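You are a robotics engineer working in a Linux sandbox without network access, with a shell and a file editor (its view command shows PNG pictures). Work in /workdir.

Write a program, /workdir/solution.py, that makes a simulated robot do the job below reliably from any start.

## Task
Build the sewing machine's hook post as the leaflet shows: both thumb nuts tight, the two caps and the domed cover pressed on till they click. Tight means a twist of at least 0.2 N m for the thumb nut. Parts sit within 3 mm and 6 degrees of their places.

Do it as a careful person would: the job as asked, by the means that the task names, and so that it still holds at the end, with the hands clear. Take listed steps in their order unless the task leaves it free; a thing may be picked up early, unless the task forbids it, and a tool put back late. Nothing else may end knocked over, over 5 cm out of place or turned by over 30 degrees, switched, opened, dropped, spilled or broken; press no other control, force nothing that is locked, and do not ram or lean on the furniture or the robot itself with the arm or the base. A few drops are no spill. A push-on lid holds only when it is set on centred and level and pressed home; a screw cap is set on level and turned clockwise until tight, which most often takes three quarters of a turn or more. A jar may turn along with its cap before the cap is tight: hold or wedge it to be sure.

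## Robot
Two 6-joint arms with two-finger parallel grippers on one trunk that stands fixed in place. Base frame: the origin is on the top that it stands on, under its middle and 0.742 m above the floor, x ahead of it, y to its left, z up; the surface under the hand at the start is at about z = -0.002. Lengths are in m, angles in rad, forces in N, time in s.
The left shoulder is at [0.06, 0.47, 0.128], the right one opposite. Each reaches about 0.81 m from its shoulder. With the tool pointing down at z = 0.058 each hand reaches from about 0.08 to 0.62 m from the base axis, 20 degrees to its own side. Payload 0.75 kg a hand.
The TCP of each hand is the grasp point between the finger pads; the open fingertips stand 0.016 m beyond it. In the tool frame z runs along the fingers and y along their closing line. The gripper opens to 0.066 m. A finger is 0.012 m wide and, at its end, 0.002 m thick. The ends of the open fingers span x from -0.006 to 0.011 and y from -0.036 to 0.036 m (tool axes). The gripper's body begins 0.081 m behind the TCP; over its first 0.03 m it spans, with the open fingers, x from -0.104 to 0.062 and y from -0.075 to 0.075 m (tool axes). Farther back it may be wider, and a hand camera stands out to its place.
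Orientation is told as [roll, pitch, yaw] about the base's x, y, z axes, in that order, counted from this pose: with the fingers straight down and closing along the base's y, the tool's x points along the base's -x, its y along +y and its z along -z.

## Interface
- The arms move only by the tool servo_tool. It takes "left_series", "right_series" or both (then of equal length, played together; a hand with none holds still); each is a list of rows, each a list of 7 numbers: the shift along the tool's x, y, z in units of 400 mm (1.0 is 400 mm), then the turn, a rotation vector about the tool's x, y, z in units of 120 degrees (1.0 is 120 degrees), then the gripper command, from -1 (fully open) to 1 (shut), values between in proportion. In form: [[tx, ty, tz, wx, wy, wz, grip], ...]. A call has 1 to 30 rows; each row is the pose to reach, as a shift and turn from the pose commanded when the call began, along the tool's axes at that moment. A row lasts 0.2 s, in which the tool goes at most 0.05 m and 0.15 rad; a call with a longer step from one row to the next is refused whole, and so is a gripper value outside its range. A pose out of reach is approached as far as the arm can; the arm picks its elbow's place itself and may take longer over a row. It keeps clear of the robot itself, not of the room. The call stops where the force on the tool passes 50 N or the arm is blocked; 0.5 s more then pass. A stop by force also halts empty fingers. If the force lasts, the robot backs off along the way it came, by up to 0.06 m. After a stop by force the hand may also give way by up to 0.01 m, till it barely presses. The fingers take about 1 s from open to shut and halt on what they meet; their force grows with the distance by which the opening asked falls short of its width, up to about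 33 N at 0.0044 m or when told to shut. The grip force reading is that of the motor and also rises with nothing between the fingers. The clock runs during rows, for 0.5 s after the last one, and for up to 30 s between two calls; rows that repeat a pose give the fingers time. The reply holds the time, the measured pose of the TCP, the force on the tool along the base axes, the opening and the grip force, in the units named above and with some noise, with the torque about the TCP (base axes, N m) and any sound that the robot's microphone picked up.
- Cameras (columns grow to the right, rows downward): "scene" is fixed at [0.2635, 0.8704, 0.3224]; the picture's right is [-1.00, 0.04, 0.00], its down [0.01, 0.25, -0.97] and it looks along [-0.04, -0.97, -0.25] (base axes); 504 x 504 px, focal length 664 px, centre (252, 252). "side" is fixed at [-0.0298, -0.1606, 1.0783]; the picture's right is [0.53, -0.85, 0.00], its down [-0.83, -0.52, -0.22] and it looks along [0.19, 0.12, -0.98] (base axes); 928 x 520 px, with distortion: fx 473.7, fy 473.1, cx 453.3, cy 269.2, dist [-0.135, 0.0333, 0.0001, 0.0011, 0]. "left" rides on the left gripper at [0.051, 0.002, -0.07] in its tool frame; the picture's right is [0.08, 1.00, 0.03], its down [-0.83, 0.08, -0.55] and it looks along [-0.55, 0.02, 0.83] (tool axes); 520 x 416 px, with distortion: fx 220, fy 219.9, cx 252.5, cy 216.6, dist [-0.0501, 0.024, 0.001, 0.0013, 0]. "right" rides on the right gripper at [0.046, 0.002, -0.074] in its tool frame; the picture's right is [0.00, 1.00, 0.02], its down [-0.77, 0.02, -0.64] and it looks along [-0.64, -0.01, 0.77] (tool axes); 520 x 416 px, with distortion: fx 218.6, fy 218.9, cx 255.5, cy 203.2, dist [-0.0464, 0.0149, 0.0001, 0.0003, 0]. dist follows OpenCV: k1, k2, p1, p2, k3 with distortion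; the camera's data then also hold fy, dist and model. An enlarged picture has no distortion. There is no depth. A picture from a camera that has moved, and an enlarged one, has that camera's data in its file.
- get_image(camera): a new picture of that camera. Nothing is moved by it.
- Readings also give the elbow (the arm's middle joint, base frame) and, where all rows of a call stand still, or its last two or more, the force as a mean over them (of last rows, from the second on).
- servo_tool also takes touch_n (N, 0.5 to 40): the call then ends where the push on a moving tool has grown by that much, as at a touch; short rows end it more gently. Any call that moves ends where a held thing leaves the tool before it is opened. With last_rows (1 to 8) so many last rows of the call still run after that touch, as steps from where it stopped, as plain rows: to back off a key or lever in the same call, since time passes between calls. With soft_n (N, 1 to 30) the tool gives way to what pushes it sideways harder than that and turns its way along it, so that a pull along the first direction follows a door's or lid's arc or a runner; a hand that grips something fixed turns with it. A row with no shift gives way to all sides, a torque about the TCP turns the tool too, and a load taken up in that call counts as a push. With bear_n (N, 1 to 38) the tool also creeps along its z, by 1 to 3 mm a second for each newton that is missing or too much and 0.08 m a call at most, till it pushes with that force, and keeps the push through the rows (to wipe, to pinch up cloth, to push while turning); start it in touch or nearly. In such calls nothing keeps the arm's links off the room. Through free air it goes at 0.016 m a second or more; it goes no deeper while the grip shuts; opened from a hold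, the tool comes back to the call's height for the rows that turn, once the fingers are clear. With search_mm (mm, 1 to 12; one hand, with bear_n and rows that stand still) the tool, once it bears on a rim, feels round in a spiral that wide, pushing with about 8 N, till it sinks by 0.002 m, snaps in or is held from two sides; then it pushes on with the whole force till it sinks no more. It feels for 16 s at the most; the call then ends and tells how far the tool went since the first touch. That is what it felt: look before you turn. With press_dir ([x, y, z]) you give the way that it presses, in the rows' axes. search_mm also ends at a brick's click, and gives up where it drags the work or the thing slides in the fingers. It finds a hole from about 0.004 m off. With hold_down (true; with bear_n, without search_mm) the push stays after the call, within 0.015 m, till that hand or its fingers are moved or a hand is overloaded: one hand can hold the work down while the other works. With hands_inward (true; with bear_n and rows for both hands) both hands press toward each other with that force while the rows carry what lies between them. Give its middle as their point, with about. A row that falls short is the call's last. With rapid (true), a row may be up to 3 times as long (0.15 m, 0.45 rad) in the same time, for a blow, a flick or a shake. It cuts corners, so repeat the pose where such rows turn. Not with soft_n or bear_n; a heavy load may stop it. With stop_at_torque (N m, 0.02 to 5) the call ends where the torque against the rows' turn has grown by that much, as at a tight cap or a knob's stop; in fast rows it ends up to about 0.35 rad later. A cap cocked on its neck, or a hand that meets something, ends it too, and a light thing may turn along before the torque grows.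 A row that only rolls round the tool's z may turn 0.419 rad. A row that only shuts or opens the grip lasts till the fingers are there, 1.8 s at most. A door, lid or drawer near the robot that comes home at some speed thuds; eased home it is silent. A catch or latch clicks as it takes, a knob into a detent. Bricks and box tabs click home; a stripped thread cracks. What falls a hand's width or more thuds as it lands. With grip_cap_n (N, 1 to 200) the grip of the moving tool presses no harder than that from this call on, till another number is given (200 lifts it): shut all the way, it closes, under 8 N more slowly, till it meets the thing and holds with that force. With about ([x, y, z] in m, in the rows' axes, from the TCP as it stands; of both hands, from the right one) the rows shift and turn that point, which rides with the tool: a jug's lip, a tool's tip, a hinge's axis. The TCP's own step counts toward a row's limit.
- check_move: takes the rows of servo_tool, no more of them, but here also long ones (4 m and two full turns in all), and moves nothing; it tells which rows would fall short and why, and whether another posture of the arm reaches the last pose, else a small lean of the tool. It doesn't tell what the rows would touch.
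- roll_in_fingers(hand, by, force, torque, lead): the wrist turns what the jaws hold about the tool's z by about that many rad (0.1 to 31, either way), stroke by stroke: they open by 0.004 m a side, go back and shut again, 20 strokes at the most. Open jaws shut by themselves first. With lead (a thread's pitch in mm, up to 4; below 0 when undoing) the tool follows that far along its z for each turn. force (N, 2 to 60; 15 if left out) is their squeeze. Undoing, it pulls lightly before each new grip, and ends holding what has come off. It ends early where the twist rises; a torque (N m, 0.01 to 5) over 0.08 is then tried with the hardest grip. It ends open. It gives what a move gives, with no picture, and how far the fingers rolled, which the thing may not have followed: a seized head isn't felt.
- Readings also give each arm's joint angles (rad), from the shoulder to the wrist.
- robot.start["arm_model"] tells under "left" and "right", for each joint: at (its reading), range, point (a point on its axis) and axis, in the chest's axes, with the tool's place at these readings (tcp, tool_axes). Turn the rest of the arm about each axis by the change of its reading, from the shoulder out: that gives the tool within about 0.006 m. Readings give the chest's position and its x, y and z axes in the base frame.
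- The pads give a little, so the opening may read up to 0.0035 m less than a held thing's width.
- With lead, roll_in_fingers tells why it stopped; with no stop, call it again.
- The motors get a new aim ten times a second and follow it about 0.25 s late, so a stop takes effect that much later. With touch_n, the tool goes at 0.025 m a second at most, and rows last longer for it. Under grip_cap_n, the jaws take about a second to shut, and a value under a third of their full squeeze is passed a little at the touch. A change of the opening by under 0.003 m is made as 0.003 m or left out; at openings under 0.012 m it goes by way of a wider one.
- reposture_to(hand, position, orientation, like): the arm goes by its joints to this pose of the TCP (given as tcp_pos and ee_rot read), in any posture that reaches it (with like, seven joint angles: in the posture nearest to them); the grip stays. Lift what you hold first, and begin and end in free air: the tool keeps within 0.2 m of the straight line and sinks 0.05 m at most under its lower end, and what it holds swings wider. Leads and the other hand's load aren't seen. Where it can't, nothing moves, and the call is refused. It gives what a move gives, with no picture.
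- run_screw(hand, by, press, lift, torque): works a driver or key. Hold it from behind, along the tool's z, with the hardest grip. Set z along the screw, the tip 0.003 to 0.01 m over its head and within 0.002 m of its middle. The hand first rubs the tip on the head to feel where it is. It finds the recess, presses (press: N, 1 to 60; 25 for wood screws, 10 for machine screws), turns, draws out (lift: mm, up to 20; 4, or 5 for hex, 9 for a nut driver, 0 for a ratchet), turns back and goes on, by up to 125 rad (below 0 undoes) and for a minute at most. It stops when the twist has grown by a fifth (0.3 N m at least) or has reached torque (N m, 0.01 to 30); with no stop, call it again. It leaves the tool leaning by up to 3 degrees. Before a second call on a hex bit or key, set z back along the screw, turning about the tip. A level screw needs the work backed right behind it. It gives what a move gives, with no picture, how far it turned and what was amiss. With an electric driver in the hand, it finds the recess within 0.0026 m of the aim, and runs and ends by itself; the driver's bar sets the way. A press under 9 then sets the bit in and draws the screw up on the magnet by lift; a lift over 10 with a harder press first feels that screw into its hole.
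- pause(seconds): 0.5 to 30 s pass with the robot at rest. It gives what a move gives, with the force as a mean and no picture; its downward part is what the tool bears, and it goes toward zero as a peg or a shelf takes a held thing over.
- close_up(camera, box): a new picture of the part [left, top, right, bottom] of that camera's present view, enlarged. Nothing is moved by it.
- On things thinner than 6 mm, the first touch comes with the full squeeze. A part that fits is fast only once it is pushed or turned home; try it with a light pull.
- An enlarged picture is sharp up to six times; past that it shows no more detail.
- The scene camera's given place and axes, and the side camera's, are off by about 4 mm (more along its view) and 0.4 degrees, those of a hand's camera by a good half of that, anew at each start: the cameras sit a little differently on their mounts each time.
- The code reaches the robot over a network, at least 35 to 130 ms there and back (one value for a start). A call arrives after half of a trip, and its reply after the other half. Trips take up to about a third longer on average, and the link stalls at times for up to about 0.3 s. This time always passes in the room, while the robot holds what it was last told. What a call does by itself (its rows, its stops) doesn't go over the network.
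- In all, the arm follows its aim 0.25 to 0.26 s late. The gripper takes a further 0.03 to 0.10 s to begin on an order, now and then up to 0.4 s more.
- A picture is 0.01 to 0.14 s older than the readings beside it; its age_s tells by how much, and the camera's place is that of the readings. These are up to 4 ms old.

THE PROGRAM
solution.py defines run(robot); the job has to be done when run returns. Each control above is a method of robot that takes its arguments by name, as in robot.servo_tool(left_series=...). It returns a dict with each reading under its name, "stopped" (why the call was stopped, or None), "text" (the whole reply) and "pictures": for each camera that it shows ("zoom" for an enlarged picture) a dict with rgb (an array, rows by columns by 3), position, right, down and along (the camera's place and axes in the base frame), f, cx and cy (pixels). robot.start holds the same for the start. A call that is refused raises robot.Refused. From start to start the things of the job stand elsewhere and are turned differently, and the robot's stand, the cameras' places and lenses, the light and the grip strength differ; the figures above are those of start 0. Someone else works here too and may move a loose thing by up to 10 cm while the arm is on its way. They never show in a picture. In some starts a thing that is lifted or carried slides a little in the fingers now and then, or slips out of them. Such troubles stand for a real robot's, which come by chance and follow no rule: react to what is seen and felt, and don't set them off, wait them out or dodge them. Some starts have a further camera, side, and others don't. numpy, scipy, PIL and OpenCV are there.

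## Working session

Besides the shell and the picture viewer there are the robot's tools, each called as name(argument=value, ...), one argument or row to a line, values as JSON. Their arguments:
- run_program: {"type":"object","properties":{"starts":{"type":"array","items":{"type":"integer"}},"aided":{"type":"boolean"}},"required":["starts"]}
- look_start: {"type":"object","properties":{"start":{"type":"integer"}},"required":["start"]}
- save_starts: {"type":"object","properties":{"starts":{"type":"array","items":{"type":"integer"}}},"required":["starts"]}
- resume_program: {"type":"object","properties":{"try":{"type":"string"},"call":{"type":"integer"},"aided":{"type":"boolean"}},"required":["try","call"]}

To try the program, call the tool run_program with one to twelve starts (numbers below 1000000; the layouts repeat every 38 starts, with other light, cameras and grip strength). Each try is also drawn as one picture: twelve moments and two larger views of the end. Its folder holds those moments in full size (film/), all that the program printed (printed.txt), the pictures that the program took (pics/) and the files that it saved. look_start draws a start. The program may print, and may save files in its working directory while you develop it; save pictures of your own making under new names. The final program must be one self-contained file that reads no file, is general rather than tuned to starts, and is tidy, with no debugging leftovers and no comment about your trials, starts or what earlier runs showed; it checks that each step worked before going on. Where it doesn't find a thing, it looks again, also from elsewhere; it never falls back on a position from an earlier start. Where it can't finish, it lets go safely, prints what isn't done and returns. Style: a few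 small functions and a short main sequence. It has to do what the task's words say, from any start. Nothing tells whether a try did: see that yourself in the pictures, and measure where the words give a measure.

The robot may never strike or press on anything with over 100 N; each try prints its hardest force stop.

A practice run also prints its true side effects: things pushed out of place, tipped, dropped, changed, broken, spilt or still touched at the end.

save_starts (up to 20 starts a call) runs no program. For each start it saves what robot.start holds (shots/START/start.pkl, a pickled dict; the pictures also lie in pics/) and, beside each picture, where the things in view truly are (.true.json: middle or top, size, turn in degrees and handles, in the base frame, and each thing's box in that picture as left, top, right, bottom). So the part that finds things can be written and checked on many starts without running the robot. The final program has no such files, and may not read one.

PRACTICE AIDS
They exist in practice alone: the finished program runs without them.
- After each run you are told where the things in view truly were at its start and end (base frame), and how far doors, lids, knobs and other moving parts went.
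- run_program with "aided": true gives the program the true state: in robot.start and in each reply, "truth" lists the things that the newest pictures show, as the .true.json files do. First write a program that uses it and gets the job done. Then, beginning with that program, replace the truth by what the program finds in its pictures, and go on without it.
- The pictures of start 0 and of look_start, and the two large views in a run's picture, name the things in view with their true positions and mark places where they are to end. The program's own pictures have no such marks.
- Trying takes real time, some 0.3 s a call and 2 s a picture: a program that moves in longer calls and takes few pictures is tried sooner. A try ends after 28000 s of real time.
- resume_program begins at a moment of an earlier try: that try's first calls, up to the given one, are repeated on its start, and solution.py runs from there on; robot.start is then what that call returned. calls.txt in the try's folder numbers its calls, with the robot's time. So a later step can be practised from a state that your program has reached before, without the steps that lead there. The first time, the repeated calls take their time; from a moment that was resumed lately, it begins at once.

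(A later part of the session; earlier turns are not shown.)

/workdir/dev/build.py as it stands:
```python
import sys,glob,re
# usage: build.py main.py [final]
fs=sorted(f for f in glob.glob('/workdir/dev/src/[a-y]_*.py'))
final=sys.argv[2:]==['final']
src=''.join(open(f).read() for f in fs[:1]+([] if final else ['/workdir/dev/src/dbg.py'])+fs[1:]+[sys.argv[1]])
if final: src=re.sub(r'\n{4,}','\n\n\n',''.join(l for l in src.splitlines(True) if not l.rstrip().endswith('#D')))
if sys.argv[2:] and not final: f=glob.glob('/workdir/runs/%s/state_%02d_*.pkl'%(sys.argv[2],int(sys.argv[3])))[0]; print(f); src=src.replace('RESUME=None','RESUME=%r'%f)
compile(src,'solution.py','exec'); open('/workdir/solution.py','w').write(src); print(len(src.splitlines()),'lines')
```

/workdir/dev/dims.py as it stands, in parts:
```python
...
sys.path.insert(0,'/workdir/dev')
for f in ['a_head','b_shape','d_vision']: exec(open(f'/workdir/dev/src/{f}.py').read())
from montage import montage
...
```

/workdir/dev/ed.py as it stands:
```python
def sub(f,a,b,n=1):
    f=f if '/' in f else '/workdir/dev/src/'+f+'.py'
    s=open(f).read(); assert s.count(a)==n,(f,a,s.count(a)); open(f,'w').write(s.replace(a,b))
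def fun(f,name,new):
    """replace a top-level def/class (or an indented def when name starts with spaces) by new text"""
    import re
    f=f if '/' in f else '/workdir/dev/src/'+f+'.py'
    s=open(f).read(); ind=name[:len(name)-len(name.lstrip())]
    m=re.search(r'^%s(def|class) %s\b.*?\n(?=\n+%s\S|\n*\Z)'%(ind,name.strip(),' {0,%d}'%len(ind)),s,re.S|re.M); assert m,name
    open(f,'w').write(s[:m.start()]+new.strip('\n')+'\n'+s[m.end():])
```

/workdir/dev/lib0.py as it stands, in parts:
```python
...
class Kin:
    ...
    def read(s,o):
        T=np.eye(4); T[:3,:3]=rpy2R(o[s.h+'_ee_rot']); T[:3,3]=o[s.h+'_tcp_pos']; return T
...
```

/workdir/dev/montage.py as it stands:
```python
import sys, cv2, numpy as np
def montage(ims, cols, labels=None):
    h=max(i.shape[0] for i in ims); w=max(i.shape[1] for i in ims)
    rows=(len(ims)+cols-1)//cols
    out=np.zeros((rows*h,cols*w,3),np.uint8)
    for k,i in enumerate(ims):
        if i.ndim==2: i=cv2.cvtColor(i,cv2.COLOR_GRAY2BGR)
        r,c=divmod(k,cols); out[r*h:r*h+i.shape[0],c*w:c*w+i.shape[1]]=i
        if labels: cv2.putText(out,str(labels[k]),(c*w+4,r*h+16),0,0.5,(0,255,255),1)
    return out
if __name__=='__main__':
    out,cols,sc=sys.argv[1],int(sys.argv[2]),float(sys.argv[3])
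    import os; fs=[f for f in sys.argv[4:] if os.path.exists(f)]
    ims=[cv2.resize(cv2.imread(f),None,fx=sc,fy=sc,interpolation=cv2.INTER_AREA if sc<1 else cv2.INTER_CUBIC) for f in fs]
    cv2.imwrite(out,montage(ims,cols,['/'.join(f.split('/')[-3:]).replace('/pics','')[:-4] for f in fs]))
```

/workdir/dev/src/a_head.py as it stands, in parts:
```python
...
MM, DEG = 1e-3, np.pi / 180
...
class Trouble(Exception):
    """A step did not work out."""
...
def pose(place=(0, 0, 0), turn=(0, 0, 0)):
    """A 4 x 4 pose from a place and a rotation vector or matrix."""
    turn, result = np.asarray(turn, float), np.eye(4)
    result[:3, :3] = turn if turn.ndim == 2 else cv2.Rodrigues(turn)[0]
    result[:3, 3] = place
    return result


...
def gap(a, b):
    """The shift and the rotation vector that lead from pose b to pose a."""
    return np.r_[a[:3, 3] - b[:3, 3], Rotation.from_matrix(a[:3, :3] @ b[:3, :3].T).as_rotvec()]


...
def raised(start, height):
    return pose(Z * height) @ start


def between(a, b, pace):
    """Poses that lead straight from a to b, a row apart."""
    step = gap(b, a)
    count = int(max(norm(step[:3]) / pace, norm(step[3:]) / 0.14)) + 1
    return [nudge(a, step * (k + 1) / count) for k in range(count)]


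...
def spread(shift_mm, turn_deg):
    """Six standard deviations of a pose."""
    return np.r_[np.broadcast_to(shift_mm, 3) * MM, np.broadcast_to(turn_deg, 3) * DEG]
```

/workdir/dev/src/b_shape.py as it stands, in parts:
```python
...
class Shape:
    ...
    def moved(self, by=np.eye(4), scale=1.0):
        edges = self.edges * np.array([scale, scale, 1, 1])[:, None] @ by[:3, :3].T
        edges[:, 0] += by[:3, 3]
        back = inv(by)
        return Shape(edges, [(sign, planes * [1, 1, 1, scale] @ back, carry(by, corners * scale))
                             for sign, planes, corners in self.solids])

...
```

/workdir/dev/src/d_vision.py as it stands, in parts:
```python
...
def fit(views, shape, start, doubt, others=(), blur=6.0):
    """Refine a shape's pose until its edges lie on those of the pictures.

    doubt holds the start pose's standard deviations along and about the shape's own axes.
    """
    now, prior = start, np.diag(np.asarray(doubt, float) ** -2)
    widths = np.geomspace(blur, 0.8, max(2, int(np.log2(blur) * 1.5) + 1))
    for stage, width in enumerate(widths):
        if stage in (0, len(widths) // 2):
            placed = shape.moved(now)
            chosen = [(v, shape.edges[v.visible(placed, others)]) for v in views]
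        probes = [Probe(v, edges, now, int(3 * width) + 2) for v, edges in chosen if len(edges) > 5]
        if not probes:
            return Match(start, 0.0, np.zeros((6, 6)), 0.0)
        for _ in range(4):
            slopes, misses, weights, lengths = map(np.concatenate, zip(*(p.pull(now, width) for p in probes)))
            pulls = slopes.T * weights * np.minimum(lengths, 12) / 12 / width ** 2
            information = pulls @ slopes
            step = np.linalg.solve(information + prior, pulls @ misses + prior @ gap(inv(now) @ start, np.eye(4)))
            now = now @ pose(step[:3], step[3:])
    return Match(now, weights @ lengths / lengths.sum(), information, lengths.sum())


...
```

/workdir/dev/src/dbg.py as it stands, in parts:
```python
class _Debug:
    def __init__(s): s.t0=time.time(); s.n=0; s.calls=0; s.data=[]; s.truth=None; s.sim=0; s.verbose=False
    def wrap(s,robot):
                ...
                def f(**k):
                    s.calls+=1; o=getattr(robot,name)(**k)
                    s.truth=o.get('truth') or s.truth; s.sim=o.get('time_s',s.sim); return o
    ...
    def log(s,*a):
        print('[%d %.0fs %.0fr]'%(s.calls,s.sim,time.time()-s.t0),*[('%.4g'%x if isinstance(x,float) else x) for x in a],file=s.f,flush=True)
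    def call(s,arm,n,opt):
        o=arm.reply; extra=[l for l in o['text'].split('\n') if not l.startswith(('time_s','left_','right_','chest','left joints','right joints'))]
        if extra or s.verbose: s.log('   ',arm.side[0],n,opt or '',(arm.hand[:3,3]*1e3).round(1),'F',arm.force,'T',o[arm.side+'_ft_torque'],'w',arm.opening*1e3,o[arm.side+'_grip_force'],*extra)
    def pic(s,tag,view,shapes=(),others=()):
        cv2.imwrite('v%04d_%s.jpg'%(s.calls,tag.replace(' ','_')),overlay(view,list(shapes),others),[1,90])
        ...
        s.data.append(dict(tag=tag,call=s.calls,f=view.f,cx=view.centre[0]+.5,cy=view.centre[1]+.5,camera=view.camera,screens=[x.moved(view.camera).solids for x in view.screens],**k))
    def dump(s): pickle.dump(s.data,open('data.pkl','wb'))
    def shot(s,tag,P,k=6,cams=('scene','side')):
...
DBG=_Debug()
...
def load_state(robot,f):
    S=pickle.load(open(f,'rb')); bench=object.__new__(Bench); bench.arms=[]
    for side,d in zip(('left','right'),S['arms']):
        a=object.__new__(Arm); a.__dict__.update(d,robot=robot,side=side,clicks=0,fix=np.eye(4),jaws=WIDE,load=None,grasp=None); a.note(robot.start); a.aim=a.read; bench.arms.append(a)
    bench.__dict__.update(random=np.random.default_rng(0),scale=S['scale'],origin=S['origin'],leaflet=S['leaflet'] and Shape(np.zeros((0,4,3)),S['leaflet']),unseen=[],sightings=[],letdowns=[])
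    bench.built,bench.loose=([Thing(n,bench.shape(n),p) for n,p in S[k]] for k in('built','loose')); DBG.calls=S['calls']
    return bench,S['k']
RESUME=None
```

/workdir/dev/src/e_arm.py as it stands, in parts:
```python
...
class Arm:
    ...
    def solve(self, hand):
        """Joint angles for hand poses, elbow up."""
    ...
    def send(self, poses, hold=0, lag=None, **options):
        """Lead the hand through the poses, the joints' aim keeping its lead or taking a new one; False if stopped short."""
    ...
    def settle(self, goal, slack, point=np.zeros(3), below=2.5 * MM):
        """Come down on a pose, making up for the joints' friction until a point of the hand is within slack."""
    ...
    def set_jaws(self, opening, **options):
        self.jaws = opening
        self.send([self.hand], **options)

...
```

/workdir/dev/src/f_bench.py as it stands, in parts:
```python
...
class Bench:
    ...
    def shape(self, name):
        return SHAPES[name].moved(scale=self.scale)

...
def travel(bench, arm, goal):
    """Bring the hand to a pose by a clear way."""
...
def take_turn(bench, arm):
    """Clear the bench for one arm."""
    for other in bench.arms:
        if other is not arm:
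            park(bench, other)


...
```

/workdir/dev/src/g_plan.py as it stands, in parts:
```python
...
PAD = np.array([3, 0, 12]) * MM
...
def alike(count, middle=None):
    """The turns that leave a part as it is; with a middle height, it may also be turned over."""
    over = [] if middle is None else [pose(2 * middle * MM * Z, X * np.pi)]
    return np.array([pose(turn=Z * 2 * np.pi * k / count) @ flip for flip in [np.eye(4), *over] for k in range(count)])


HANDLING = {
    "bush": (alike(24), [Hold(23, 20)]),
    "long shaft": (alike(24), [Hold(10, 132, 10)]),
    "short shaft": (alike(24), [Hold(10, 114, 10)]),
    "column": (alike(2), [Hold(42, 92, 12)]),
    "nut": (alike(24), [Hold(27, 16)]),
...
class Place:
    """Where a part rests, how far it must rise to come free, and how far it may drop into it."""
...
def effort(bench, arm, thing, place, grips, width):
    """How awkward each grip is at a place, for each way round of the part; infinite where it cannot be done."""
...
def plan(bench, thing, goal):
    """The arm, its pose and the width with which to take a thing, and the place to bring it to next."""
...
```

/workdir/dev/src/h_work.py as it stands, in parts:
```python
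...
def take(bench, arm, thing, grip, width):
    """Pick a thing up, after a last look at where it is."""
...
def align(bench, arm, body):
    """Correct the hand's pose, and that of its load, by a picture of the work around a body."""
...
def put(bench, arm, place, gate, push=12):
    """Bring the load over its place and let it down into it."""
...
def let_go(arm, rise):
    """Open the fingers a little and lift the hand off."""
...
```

```bash
cd /workdir; W=260 dev/lg 014_start18 276 400 | grep -v -E '^[0-9]+ l 8 '
```

```text
276 plan nut 0.8358 via 0 left 0 lean -30
281 pre nut 0.437 [-6.4 -5.0 -0.0 -4.4 -12.3 0. ]
283 pre nut 0.4426 [-0.2 -0.3 -0.3 -1.2 -5.9 -0. ]
284 settle [0.5 -0.9 -15.9 -1.5 -9.9 2.7] [0.6 -1.2 3.3] [-13.3 -3.5 4.7 4.5 -9.4 -9.4]
285 settle [0.3 0.8 -2.6 2.4 1.5 -2.3] [1.9 -1.2 3.1] [-11.0 -1.9 6. 4.8 -8.1 -5.3]
286 settle [0.2 0.5 -0.1 0.6 2.4 -1.8] [0.9 -1.7 3.1] [-8.7 -4.5 8.6 2.3 -8.3 -0.6]
287 gripped 26.1 26.7 [-0.3 -0.3 -0.5 4.5 -1.2 1.2]
289 load 0.4985 [-0.0 0.1 -0.5 1.6 -1.6 1.2]
290 l 11 [247.8 121.7 103. ] F [-3.8 4.5 -0.1] T [0.09, 0.13, -0.1] w 26.1 32.6
291 align 0.5764 [2.1 -2.8 -0.5 -5.7 -17.9 4.6]
291 load 0.6339 [-0.3 -0.0 0.5 -1.1 7.5 0.7]
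292 l 7 [247.8 117.5 91.5] F [1.2 -1.2 2.5] T [0.19, 0.1, -0.1] w 26.1 32.6
293 l 4 [245.6 119.8 87. ] F [-2.7 1.1 -0.1] T [-0.16, -0.08, 0.1] w 26.1 33
294 align 0.6098 [-0.3 -0.4 0.1 8.5 -8.4 0.8 ]
294 load 0.6428 [0.0 0.0 -0.1 1.2 -1.4 -0.1]
294 settle [0.9 0.4 -6.7 7.1 -9.7 1.1 ] [-2.7 1.1 -0.1] [-0.9 -5.8 -1.4 -3.1 1.0 10.7 ]
295 l 4 [248.2 121.6 82.9] F [-0.8 2.6 0.5] T [-0.03, 0.0, 0.0] w 26.1 32.7
295 settle [-1.3 -0.4 -2.8 7.1 -2.2 2.7] [-0.8 2.6 0.5] [-8.7 -6.1 2.5 3.7 -8.8 -1.6]
296 l 4 [248.3 120.8 81.2] F [0.5 -0.5 1.6] T [0.04, 0.2, -0.0] w 26.1 32.8
296 settle [-1.5 0.3 -1.1 4.6 -0.2 -5.2] [0.5 -0.5 1.6] [-12.0 -5.3 1.9 9.5 -5.7 -4.6]
297 l 4 [246.2 122.5 78.6] F [-1.3 2.5 0. ] T [-0.15, -0.1, 0.1] w 26.1 33.5
297 settle [0.5 -1.8 1.4 -11. 2.3 4.4] [-1.3 2.5 0. ] [-9.0 -5.7 -0.1 -3.3 -6.6 2.8]
298 l 4 [246.4 121.1 79.2] F [0.4 -0.7 0.9] T [0.11, -0.04, -0.0] w 26.1 32.9
298 settle [0.2 -0.2 0.9 -4.2 4.1 3.8] [0.4 -0.7 0.9] [-5.3 -5.3 3.8 -13.5 -9.5 10.4]
298 sink [0.2 -0.2 -14.9 -9.9 -0.8 7.3] [0.4 -0.7 0.9] [0.11, -0.04, -0.0] [-5.3 -5.3 3.8 -13.5 -9.5 10.4]
299 sink [0.5 1.4 -13.3 -2.2 -6.0 3.5] [0.8 -1. 2.5] [0.14, 0.07, -0.1] [-4.6 -4.5 6.1 -7.4 -10.9 9.7]
300 sink [0.5 1.0 -9.8 -2.0 -5.7 2.9] [-0.6 -0.5 3.2] [0.15, 0.07, -0.1] [-3.9 -5.1 3.9 -2.8 -6.9 6.2]
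301 sink [0.2 0.4 -7.7 -2.6 -7.2 2.5] [-1.2 0.6 1.1] [0.09, 0.08, -0.1] [-5.2 -3.6 4.6 -1.0 -9.9 6.0]
302 sink [0.0 1.0 -4.2 -2.5 -7. 1.9] [0.5 -2.4 2.6] [0.21, 0.19, -0.1] [-4.8 -6.6 6.0 2.5 -8.4 4.3]
303 sink [-0.0 1.1 -4.1 -1.5 -7.3 1.8] [-0.5 3. 10.9] [0.33, 0.24, -0.1] [-5.2 -1.6 9.2 2.8 -13.8 8.4]
303 left 4.172
304 align 0.5943 [0.0 -0.1 -0.4 1.0 1.8 2.3]
304 load 0.5959 [0.1 -0.0 -0.0 5.7 1.9 -3.2]
304 left 4.245
305 l 6 [246.5 120.4 68.3] F [-6.7 8.2 11.1] T [-0.09, -0.04, 0.1] w 26.1 33.3
305 turn -30 [-1.5 -0.0 4.1 -10.7 9.5 8.7] [-8.2 5.7 -3.0 17.9 -7.2 4.0]
306 l 6 [246.1 119.9 67.8] F [-8.9 11.3 12. ] T [-0.24, -0.06, 0.1] w 26.1 33.2
306 turn -60 [-2.3 1.6 3.5 6.8 3.2 -7.9] [-4.7 6. -6.5 14.5 -12.3 3.0]
307 l 1 [250.9 122.5 63.2] F [-5.0 8.0 5.3] T [-0.19, 0.11, -0.0] w 36.7 0.1
308 align 0.6564 [-0.5 0.9 0.0 4.5 14.1 -9.0]
308 CHECK 0.5606 [-1.5 0.4 4.0 -10.1 -8.1 0. ]
308 truth [{'name': 'thumb nut', 'centre': [0.251, 0.119, 0.047], 'size': [0.027, 0.027, 0.025], 'yaw': 36.0, 'tilt': 0, 'foot_top_z': [0.034, 0.059]}, {'name': 'thumb nut', 'centre': [0.024, 0.338, 0.006], 'size': [0.027, 0.027, 0.025], 'yaw': 64.0, 'tilt': 0
309 l 18 [242. 117.9 63.6] F [2. -4. -3.] T [-0.15, -0.05, -0.0] w 37.1 0
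310 l 4 [242.1 121.6 67.1] F [1.6 -3.3 -3.7] T [-0.13, 0.01, -0.0] w 37.1 0
311 l 4 [242.7 121.2 67.3] F [1.3 -2.8 -2.7] T [0.22, 0.0, 0.0] w 37.1 0.1
312 l 1 [242.5 120.4 68. ] F [0.9 -3.5 -0.8] T [0.12, 0.15, 0.0] w 26.1 33.2
313 l 6 [246.1 123.8 68. ] F [0. -2.4 -4.1] T [-0.2, -0.27, 0.0] w 25.9 32.4
313 turn 30 [1.6 2.3 3.7 -1.1 -11.0 15.2] [-2.0 -9.8 -10.9 -9.0 10.1 19.9]
314 l 6 [249. 123.5 67.3] F [-1.9 3.8 -1.2] T [-0.16, -0.33, 0.2] w 25.7 33.5
314 turn 0 [2.5 2.4 3.0 -0.7 -1.1 -1.5 ] [-12.1 -10.5 -12.9 -7.3 7.7 6.8]
315 l 6 [250.3 121.6 66.9] F [-5.3 6.7 -0.6] T [-0.24, -0.23, 0.1] w 25.7 32.9
315 turn -30 [2.4 1.4 2.6 -3.3 2.9 -0.0] [-21.3 -10.7 -9.5 -5.2 0.1 -1.0]
316 l 6 [250.4 119.4 67. ] F [-4.1 9.9 0.4] T [-0.4, -0.12, 0.1] w 25.7 32.4
316 turn -60 [2.2 0.8 2.7 0.8 -3.7 3.8] [-25.3 -10.2 -8.5 -8.5 1. 0.1]
317 l 1 [249.6 119.7 67.8] F [-3.4 9.7 -0.3 ] T [-0.61, -0.27, 0.1] w 35.7 0
318 align 0.6488 [-0.3 -0.0 0.6 -2.5 -8.9 -1.8]
318 CHECK 0.5635 [-1.4 0.5 3.1 -6.7 -0.5 -0. ]
318 truth [{'name': 'thumb nut', 'centre': [0.251, 0.119, 0.046], 'size': [0.027, 0.027, 0.025], 'yaw': -78.0, 'tilt': 0, 'foot_top_z': [0.034, 0.059]}, {'name': 'thumb nut', 'centre': [0.024, 0.338, 0.006], 'size': [0.027, 0.027, 0.025], 'yaw': 64.0, 'tilt': 
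319 l 18 [240.4 115.2 67.4] F [2.7 -3.5 -2.6] T [-0.22, 0.02, -0.0] w 37.1 0.1
320 l 6 [239.8 118.6 67.5] F [2.5 -7.7 -2.5] T [-0.05, 0.02, -0.0] w 36.8 0.1
321 l 4 [242. 120.8 66.6] F [1.3 -5.3 -3.5] T [-0.12, -0.04, -0.0] w 36.8 0.1
322 l 1 [242.3 120.9 66.7] F [2.1 -5.9 -1.0] T [0.14, 0.11, 0.0] w 25.6 32.6
323 l 6 [246.6 124. 66.3] F [1.3 -6.6 -6.1] T [-0.18, -0.22, 0.1] w 25.5 32.7
323 turn 30 [1.9 2.4 2.0 -4.1 -7.1 18.3] [-6.9 -11.5 -9.0 7.4 10.1 3.8]
324 l 6 [249.3 123.5 65.4] F [-1.3 -0.1 -2.2] T [-0.11, -0.36, 0.2] w 25.5 33.1
324 turn 0 [2.9 2.4 1.1 4.2 -2.8 0.4] [-15.0 -12.9 -8.4 1.1 7.9 0.7]
325 l 6 [250.9 121.8 65.4] F [-1.8 4.9 -0.6] T [-0.4, -0.24, 0.2] w 25.4 32.7
325 turn -30 [3.2 1.6 1.1 -0.0 -3.1 5.0] [-22.8 -9.8 -6.2 -2.5 4.7 1.4]
326 l 6 [251.3 119.3 65. ] F [-1.1 5.3 -0.7] T [-0.3, -0.33, 0.1] w 25.4 32.8
326 turn -60 [3.1 0.5 0.7 -5.6 -3.4 4.7] [-30. -9.3 -7.1 -1.9 10.0 -4.0]
327 l 1 [247.4 120.4 66.1] F [-1.5 6.5 -2.4] T [-0.45, -0.11, 0.1] w 35.7 0.1
328 align 0.6781 [0.0 -0.0 -0.5 -0.2 8.0 -0.2]
328 CHECK 0.5722 [-1.4 0.4 3.2 -5.8 -9.1 0. ]
328 truth [{'name': 'thumb nut', 'centre': [0.251, 0.119, 0.046], 'size': [0.027, 0.027, 0.025], 'yaw': -162.0, 'tilt': 0, 'foot_top_z': [0.034, 0.059]}, {'name': 'thumb nut', 'centre': [0.024, 0.338, 0.006], 'size': [0.027, 0.027, 0.025], 'yaw': 64.0, 'tilt':
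329 l 18 [240.1 116.1 66.3] F [2.8 -3.1 -2.5] T [-0.22, -0.02, -0.0] w 36.5 0.4
330 l 4 [241.3 119.2 64.7] F [2.9 -6.8 -1.9] T [0.1, 0.09, 0.0] w 36.4 0.1
331 l 4 [242.3 122. 67.1] F [1.2 -2.5 -4.7] T [-0.23, 0.01, -0.0] w 36.4 0
332 l 1 [241.6 122.1 66.7] F [1.4 -2.1 -2.4] T [-0.21, 0.04, -0.0] w 25.7 33.1
333 l 6 [246.8 125.6 65.8] F [-1.9 2.7 -1. ] T [-0.02, -0.32, 0.0] w 25.5 33
333 turn 30 [2.1 4.3 1.5 2.5 -6.7 6.0] [-12.4 -14.2 -12.3 2.0 -0.1 -3.1]
334 l 6 [250.1 124.9 65.3] F [-4.4 10.5 0. ] T [-0.08, -0.33, 0.1] w 25.4 32.7
334 turn 0 [3.8 3.8 1.0 3.5 -7.7 4.4] [-22.8 -10.3 -16.9 -6.0 2.3 -5.8]
335 l 6 [252.2 122.5 64.9] F [-4.3 11.8 -0.5] T [-0.1, -0.23, 0.1] w 25.4 33.3
335 turn -30 [4.5 2.3 0.6 0.8 -1.7 10.9] [-34.6 -8.2 -14.8 -8.9 -0.3 -3.5]
336 l 6 [252.5 119.4 64.9] F [-2.2 11.6 0.7] T [-0.25, -0.2, 0.1] w 25.4 33
336 turn -60 [4.3 0.8 0.6 0.3 -3.3 15.2] [-43.9 -9.0 -12.0 -9.5 2.3 2.4]
337 l 1 [249.8 119.3 65.4] F [-1.0 11.9 0.4] T [-1.0, -0.18, 0.3] w 34.7 0
338 align 0.6722 [0.1 -0.1 0.1 -0.0 -2.9 -0.1]
338 CHECK 0.5593 [-1.2 0.5 3.1 -5.9 -4.4 -0. ]
338 truth [{'name': 'thumb nut', 'centre': [0.251, 0.119, 0.046], 'size': [0.027, 0.027, 0.025], 'yaw': 109.0, 'tilt': 0, 'foot_top_z': [0.033, 0.058]}, {'name': 'thumb nut', 'centre': [0.024, 0.338, 0.006], 'size': [0.027, 0.027, 0.025], 'yaw': 64.0, 'tilt': 
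339 l 18 [241.2 113.8 68.8] F [6.2 -5.5 -3.2] T [-0.27, -0.08, -0.0] w 36.9 1.3
340 l 6 [237.9 118.9 66.8] F [5.2 -6.9 -2.9] T [-0.24, -0.01, 0.0] w 36.5 0.8
341 l 4 [238.4 118.9 67.1] F [2.5 -5.5 -1.3] T [0.22, 0.07, 0.1] w 36.4 0.1
342 l 4 [243. 120.8 67.3] F [2.6 -5.7 -0.9] T [0.22, 0.11, 0.0] w 36.4 0.2
343 l 1 [242.7 120.5 67.4] F [1.7 -5.5 -0.3] T [0.14, 0.25, 0.0] w 25.7 32.7
344 l 6 [246.7 123.2 66.9] F [0.7 -5.1 -1.6] T [-0.2, -0.34, 0.1] w 25.7 34
344 turn 30 [2.3 1.7 2.6 -1.8 -15.6 -3.9] [-7.9 -9.2 -5.1 6.7 5.2 -8.5]
345 l 6 [248.8 122.9 66. ] F [-1.5 2. -0.2] T [-0.13, -0.43, 0.1] w 25.5 33.2
345 turn 0 [2.4 1.9 1.6 4.2 -4.4 6.4] [-12.5 -8.9 -6.9 -0.1 9.3 -4.1]
346 l 6 [249.7 121.6 65.8] F [-2.8 4.9 -0.6] T [-0.4, -0.23, 0.1] w 25.5 33.4
346 turn -30 [1.8 1.4 1.6 -2.4 5.2 6.0] [-21.3 -7.2 -6.1 4.0 3.1 -6.5]
347 l 6 [249.6 119.6 65.9] F [-1.4 5.5 0.4] T [-0.47, -0.05, 0.1] w 25.5 33.1
347 turn -60 [1.5 0.9 1.6 0.3 -7.6 6.0] [-23.3 -2.4 -11.2 -0.0 10.1 -2.7]
348 l 1 [247. 120.9 66.4] F [-4.4 8.9 -0.1] T [-0.41, -0.11, 0.1] w 35.9 0.1
349 align 0.6674 [-0.4 0.2 -0.1 1.1 1.9 0.1]
349 CHECK 0.5666 [-1.3 0.4 2.9 -7.3 -8.0 0. ]
349 truth [{'name': 'thumb nut', 'centre': [0.251, 0.119, 0.046], 'size': [0.027, 0.027, 0.025], 'yaw': 51.0, 'tilt': 0, 'foot_top_z': [0.033, 0.058]}, {'name': 'thumb nut', 'centre': [0.024, 0.338, 0.006], 'size': [0.027, 0.027, 0.025], 'yaw': 64.0, 'tilt': 0
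350 l 18 [240.8 115.7 64.7] F [2. -3.8 -3.1] T [-0.22, 0.01, -0.0] w 36.7 0.4
351 l 4 [241.8 119.2 63.9] F [2.8 -7.4 -2.3] T [-0.08, 0.11, 0.0] w 36.5 0
352 l 4 [242.2 121.7 65.8] F [0.8 -3. -4.3] T [-0.19, -0.07, -0.0] w 36.5 0.1
353 l 1 [242.1 121.7 66. ] F [1.6 -3.7 -1.4] T [-0.03, -0.07, -0.1] w 25.7 32.4
354 l 6 [246.8 125.1 65.5] F [1.5 -6.7 -9.8] T [-0.14, -0.22, 0.1] w 25.4 33.1
354 turn 30 [1.9 3.7 1.2 2.6 -1.1 12.5] [-11.4 -15.9 -11.5 -4.1 4.0 10.7]
355 l 6 [250.1 124.5 65.1] F [-3.1 5.9 -2.5] T [-0.06, -0.26, 0.1] w 25.4 33.3
355 turn 0 [3.8 3.4 0.7 -0.2 -5.4 7.7] [-23.0 -12.0 -17.7 -5.4 8.3 4.5]
356 l 6 [252.1 122.4 64.7] F [-1. 7.7 -1.3] T [-0.33, -0.23, 0.2] w 25.4 32.9
356 turn -30 [4.6 2.3 0.4 1.6 -6.7 2.9] [-32.4 -9.9 -13.5 -13.8 4.8 4.1]
357 l 6 [252.5 119.2 64.6] F [-1.1 8.8 -0.5] T [-0.29, -0.27, 0.1] w 25.4 33.1
357 turn -60 [4.1 0.4 0.3 -2.9 1.3 6.7] [-42.4 -14.6 -6.4 -12.1 2.3 0.5]
358 l 1 [248.8 118.9 65.8] F [0. 10.1 0.2] T [-0.98, -0.16, 0.3] w 34.5 0.1
359 align 0.6474 [0.0 -0.1 0.8 1.3 -18.5 -2.9 ]
359 CHECK 0.5369 [-0.9 0.7 2.0 -12.2 8.5 0. ]
359 truth [{'name': 'thumb nut', 'centre': [0.251, 0.119, 0.045], 'size': [0.027, 0.027, 0.025], 'yaw': -42.0, 'tilt': 0, 'foot_top_z': [0.033, 0.058]}, {'name': 'thumb nut', 'centre': [0.024, 0.338, 0.006], 'size': [0.027, 0.027, 0.025], 'yaw': 64.0, 'tilt': 
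360 l 18 [241. 115.4 67.6] F [5.8 -2.9 -2.9] T [-0.28, -0.01, -0.1] w 36.9 2
361 l 4 [239.1 117.2 66.1] F [3.7 -5.9 -3.1] T [-0.22, 0.01, -0.0] w 36.5 0.8
362 l 4 [237.6 120.2 65.3] F [1.3 -5. -3.6] T [-0.11, -0.09, -0.0] w 36.3 0
363 l 4 [243.2 120.4 66.4] F [1.3 -3. -0.7] T [0.25, 0.01, 0.0] w 36.3 0.1
364 l 1 [243.7 120.1 66.8] F [0.9 -3.5 -0.2] T [0.14, -0.06, 0.0] w 25.6 33
365 l 6 [247. 122.4 65.9] F [3. -9.2 -5.3] T [-0.37, -0.11, 0.1] w 25.6 32.6
365 turn 30 [2.6 0.8 1.6 -6.6 -12.4 20.1] [-6.5 -9.4 -6.6 9.5 18.5 3.9]
366 l 6 [249. 122.2 65.6] F [3.1 -6.7 -4.5] T [-0.34, -0.22, 0.2] w 25.6 33.5
366 turn 0 [2.6 1.1 1.3 1.9 -4.8 0.4] [-11.5 -10.5 -4.5 4.0 18.8 2.4]
367 l 6 [250.1 121.1 65.1] F [0.4 -2.2 -0.2] T [-0.34, -0.24, 0.2] w 25.5 32.8
367 turn -30 [2.3 0.7 0.8 -6.7 0.9 7.8] [-20.0 -7.6 -6.8 10.3 20.1 -3.1]
368 l 6 [250.1 119.2 65.2] F [0. 1.7 0.4] T [-0.56, -0.07, 0.1] w 25.5 32.8
368 turn -60 [1.9 0.6 0.9 1.3 -1.7 -8.3] [-22.1 -11.2 0.6 4.5 13.2 -9.3]
369 l 1 [248.1 121.8 66.2] F [-0.9 4.8 -0.2] T [-0.47, -0.13, 0.1] w 35.9 0.1
370 align 0.6749 [0.7 0.0 -0.4 1.3 12.6 1.3]
370 CHECK 0.5527 [-1.5 0.6 2.1 -9.2 -1.0 -0. ]
370 truth [{'name': 'thumb nut', 'centre': [0.251, 0.119, 0.045], 'size': [0.027, 0.027, 0.025], 'yaw': -72.0, 'tilt': 0, 'foot_top_z': [0.033, 0.058]}, {'name': 'thumb nut', 'centre': [0.024, 0.338, 0.006], 'size': [0.027, 0.027, 0.025], 'yaw': 64.0, 'tilt': 
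371 l 18 [238.2 118.6 63.5] F [2.1 -3.5 -2.4] T [-0.2, 0.01, -0.0] w 36.5 0
372 l 6 [242.2 120.7 64.6] F [2.1 -5.9 -2.5] T [0.18, 0.07, 0.1] w 36.5 0.1
373 l 1 [242.2 120.7 64.6] F [1.4 -3.0 -0.7] T [-0.18, 0.06, 0.0] w 26.1 33
```

```bash
cd /workdir; python3 dev/montage.py /tmp/m.jpg 3 1 runs/014_start18/v028[139]*.jpg runs/014_start18/v0294*.jpg runs/014_start18/v0308*.jpg runs/014_start18/v0370*.jpg
```

```text
(no output)
```

View /tmp/m.jpg

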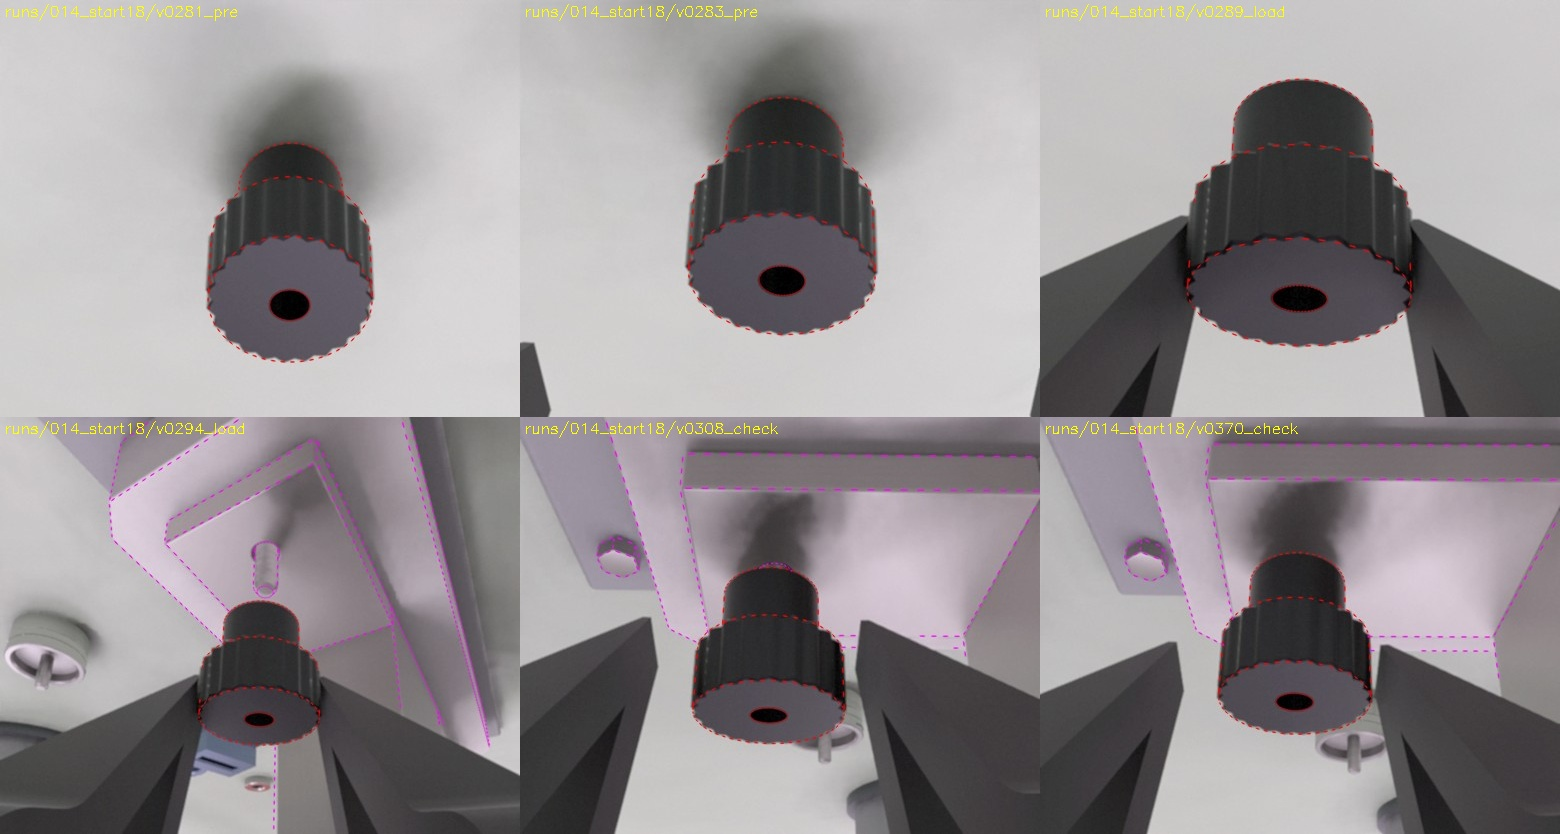

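```bash
cd /workdir
cat > /tmp/e.py <<'E'
exec(open('/workdir/dev/ed.py').read())
sub('dbg',"        o=arm.reply; extra","        o=arm.reply; s.moves.append(dict(call=s.calls,side=arm.side,n=n,aim=arm.solve(arm.aim),q=arm.solve(arm.read),F=arm.force,T=o[arm.side+'_ft_torque'],fn=[f.name for f in traceback.extract_stack()][-5:-1])); extra")
sub('dbg',"s.data=[];","s.data=[]; s.moves=[];")
sub('dbg',"open('data.pkl','wb'))","open('data.pkl','wb')); pickle.dump(s.moves,open('moves.pkl','wb'))")
sub('d_vision',"    widths = np.geomspace(blur, 0.8, max(2, int(np.log2(blur) * 1.5) + 1))\n","    finest = max(0.8, 0.2 * MM * views[0].f / norm(views[0].eye - start[:3, 3]))\n    widths = np.geomspace(blur, finest, max(2, int(np.log2(blur) * 1.5) + 1))\n")
s=open('/workdir/dev/src/g_plan.py').read()
s+='''def plan_stroke(bench, nut):
    """The arm, and its poses, for the longest easy clockwise swing around a nut."""
    grips, options = np.array(list(HANDLING["nut"][1][0].grips(bench.scale))), []
    hands = nut.pose @ alike(24)[:, None] @ grips
    for arm in bench.arms:
        costs, joints = effort(bench, arm, nut, Place(nut.pose, 0), grips, 35 * MM), arm.solve(hands)
        for first, count, lean in itertools.product(range(24), range(3, 11), range(len(grips))):
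            run = (first - np.arange(count)) % 24, lean
            if abs(np.diff(joints[run], axis=0)).max() < 0.6:
                options.append((costs[run].max() + 25 / count, arm, hands[run]))
    cost, arm, hands = min(options, key=lambda option: option[0])
    DBG.log('stroke', cost, arm.side, len(hands), np.degrees(np.arccos(-hands[0, 2, 2])))  #D
    if np.isinf(cost):
        raise Trouble("no hand can turn the nut")
    return arm, hands


'''
open('/workdir/dev/src/g_plan.py','w').write(s)
E
python3 /tmp/e.py
cat > dev/m_nut.py <<'E'
def run(robot):
    robot=DBG.wrap(robot); first=0
    try:
        bench,first=load_state(robot,RESUME)
        k=MM*bench.scale; goal=Place(bench.origin@pose([-82*k,0,36.4*k]),13*k,12*k)
        thing=[t for t in bench.loose if t.name=='nut'][0]
        arm,grip,width,place=plan(bench,thing,goal)
        take(bench,arm,thing,grip,width)
        target=put(bench,arm,place,13*k,8)
        let_go(arm,30*MM); thing.pose=target
        arm,hands=plan_stroke(bench,thing); take_turn(bench,arm); arm.set_jaws(45*MM)
        travel(bench,arm,raised(hands[0],25*MM)); h=4*MM; extra=0
        for s in range(14):
            view,work=align(bench,arm,thing.body); m=fit([view],thing.shape,raised(target,h),spread([.5,.5,3],[1.5,1.5,.01]),[work],blur=10)
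            DBG.log('CHECK',m.quality,gap(m.pose,thing.pose)*1e3,[(t['yaw'],t['centre'][2]) for t in DBG.truth if 'nut' in t['name']][:1]); DBG.pic('check',view,[thing.shape.moved(m.pose),work])
            h=(m.pose-target)[2,3]
            if extra>1: break
            arm.settle(raised(hands[0],h),1.5*MM,PAD); free=arm.lag; arm.set_jaws(0); DBG.verbose=True
            if h>1.0: arm.send(raised(hands[1:],h-2*MM),stop_at_torque=.35)
            else:
                for p in hands[1:]:
                    arm.send(between(arm.hand,raised(p,h-2*MM),2*MM),lag=free)
                extra+=arm.reply[arm.side+'_ft_torque'][2]>.4
            DBG.verbose=False
            arm.send([arm.hand]*2,lag=free); arm.set_jaws(45*MM)
            i=np.argmin([norm(gap(p,arm.hand)[3:]) for p in hands])
            arm.send(raised(hands[i::-1],h+3*MM),lag=free)
    except Exception: DBG.log(traceback.format_exc())
    DBG.dump()
E
python3 dev/build.py dev/m_nut.py 012_start18 5
```

```text
/workdir/runs/012_start18/state_05_276.pkl
1183 lines
```

resume_program(
  try="012_start18",
  call=276,
  aided=true,
)

```text
start 18: the program ran to its end; ended at 584 s after 223 calls; force stops 0; side effects: none; picture: runs/015_start18/film.png
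truly, at the start (base frame, m): flanged bush middle [0.273, 0.22, 0.007], turned 75.0 degrees; short feed shaft middle [0.358, 0.393, 0.067], turned -51.0 degrees; flanged bush middle [0.117, 0.285, 0.007], turned 34.0 degrees; long hook shaft middle [0.356, 0.313, 0.077], turned -101.0 degrees; post column middle [0.294, -0.285, 0.051], turned -64.0 degrees; head plate middle [0.134, -0.019, 0.008], turned -158.0 degrees; ball bearing middle [0.126, -0.115, -0.003], turned -93.0 degrees; rotary hook middle [0.127, 0.089, 0.007], turned 168.0 degrees; green bobbin middle [0.359, 0.16, -0.001], turned -38.0 degrees; feed wheel middle [0.206, 0.235, 0.012], turned 99.0 degrees; thumb nut middle [0.054, 0.178, 0.006], turned 31.0 degrees; thumb nut middle [0.024, 0.338, 0.006], turned 64.0 degrees; bobbin cap middle [0.161, -0.292, -0.002], turned -14.0 degrees; needle plate cap middle [0.35, 0.076, 0.0], turned -143.0 degrees; domed cover middle [0.166, -0.175, 0.014], turned -36.0 degrees; shaft block middle [0.357, 0.353, 0.008], turned -91.0 degrees
truly, at the end (base frame, m): short feed shaft middle [0.255, 0.055, 0.074], turned -178.0 degrees; long hook shaft middle [0.258, 0.017, 0.084], turned -101.0 degrees; post column middle [0.256, 0.036, 0.079], turned -86.0 degrees; head plate middle [0.134, -0.019, 0.008], turned -158.0 degrees; ball bearing middle [0.126, -0.115, -0.003], turned -93.0 degrees; rotary hook middle [0.127, 0.089, 0.007], turned 168.0 degrees; green bobbin middle [0.359, 0.16, -0.001], turned -38.0 degrees; feed wheel middle [0.206, 0.235, 0.012], turned 99.0 degrees; thumb nut middle [0.251, 0.119, 0.043], turned 94.0 degrees; thumb nut middle [0.024, 0.338, 0.006], turned 64.0 degrees; bobbin cap middle [0.161, -0.292, -0.002], turned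 -14.0 degrees; needle plate cap middle [0.35, 0.076, 0.0], turned -143.0 degrees; domed cover middle [0.166, -0.175, 0.014], turned -36.0 degrees; slotted block middle [0.208, 0.235, 0.0], turned -81.0 degrees; shaft block middle [0.351, 0.355, 0.008], turned -91.0 degrees; leaflet middle [0.528, 0.038, 0.118], turned -86.0 degrees
```

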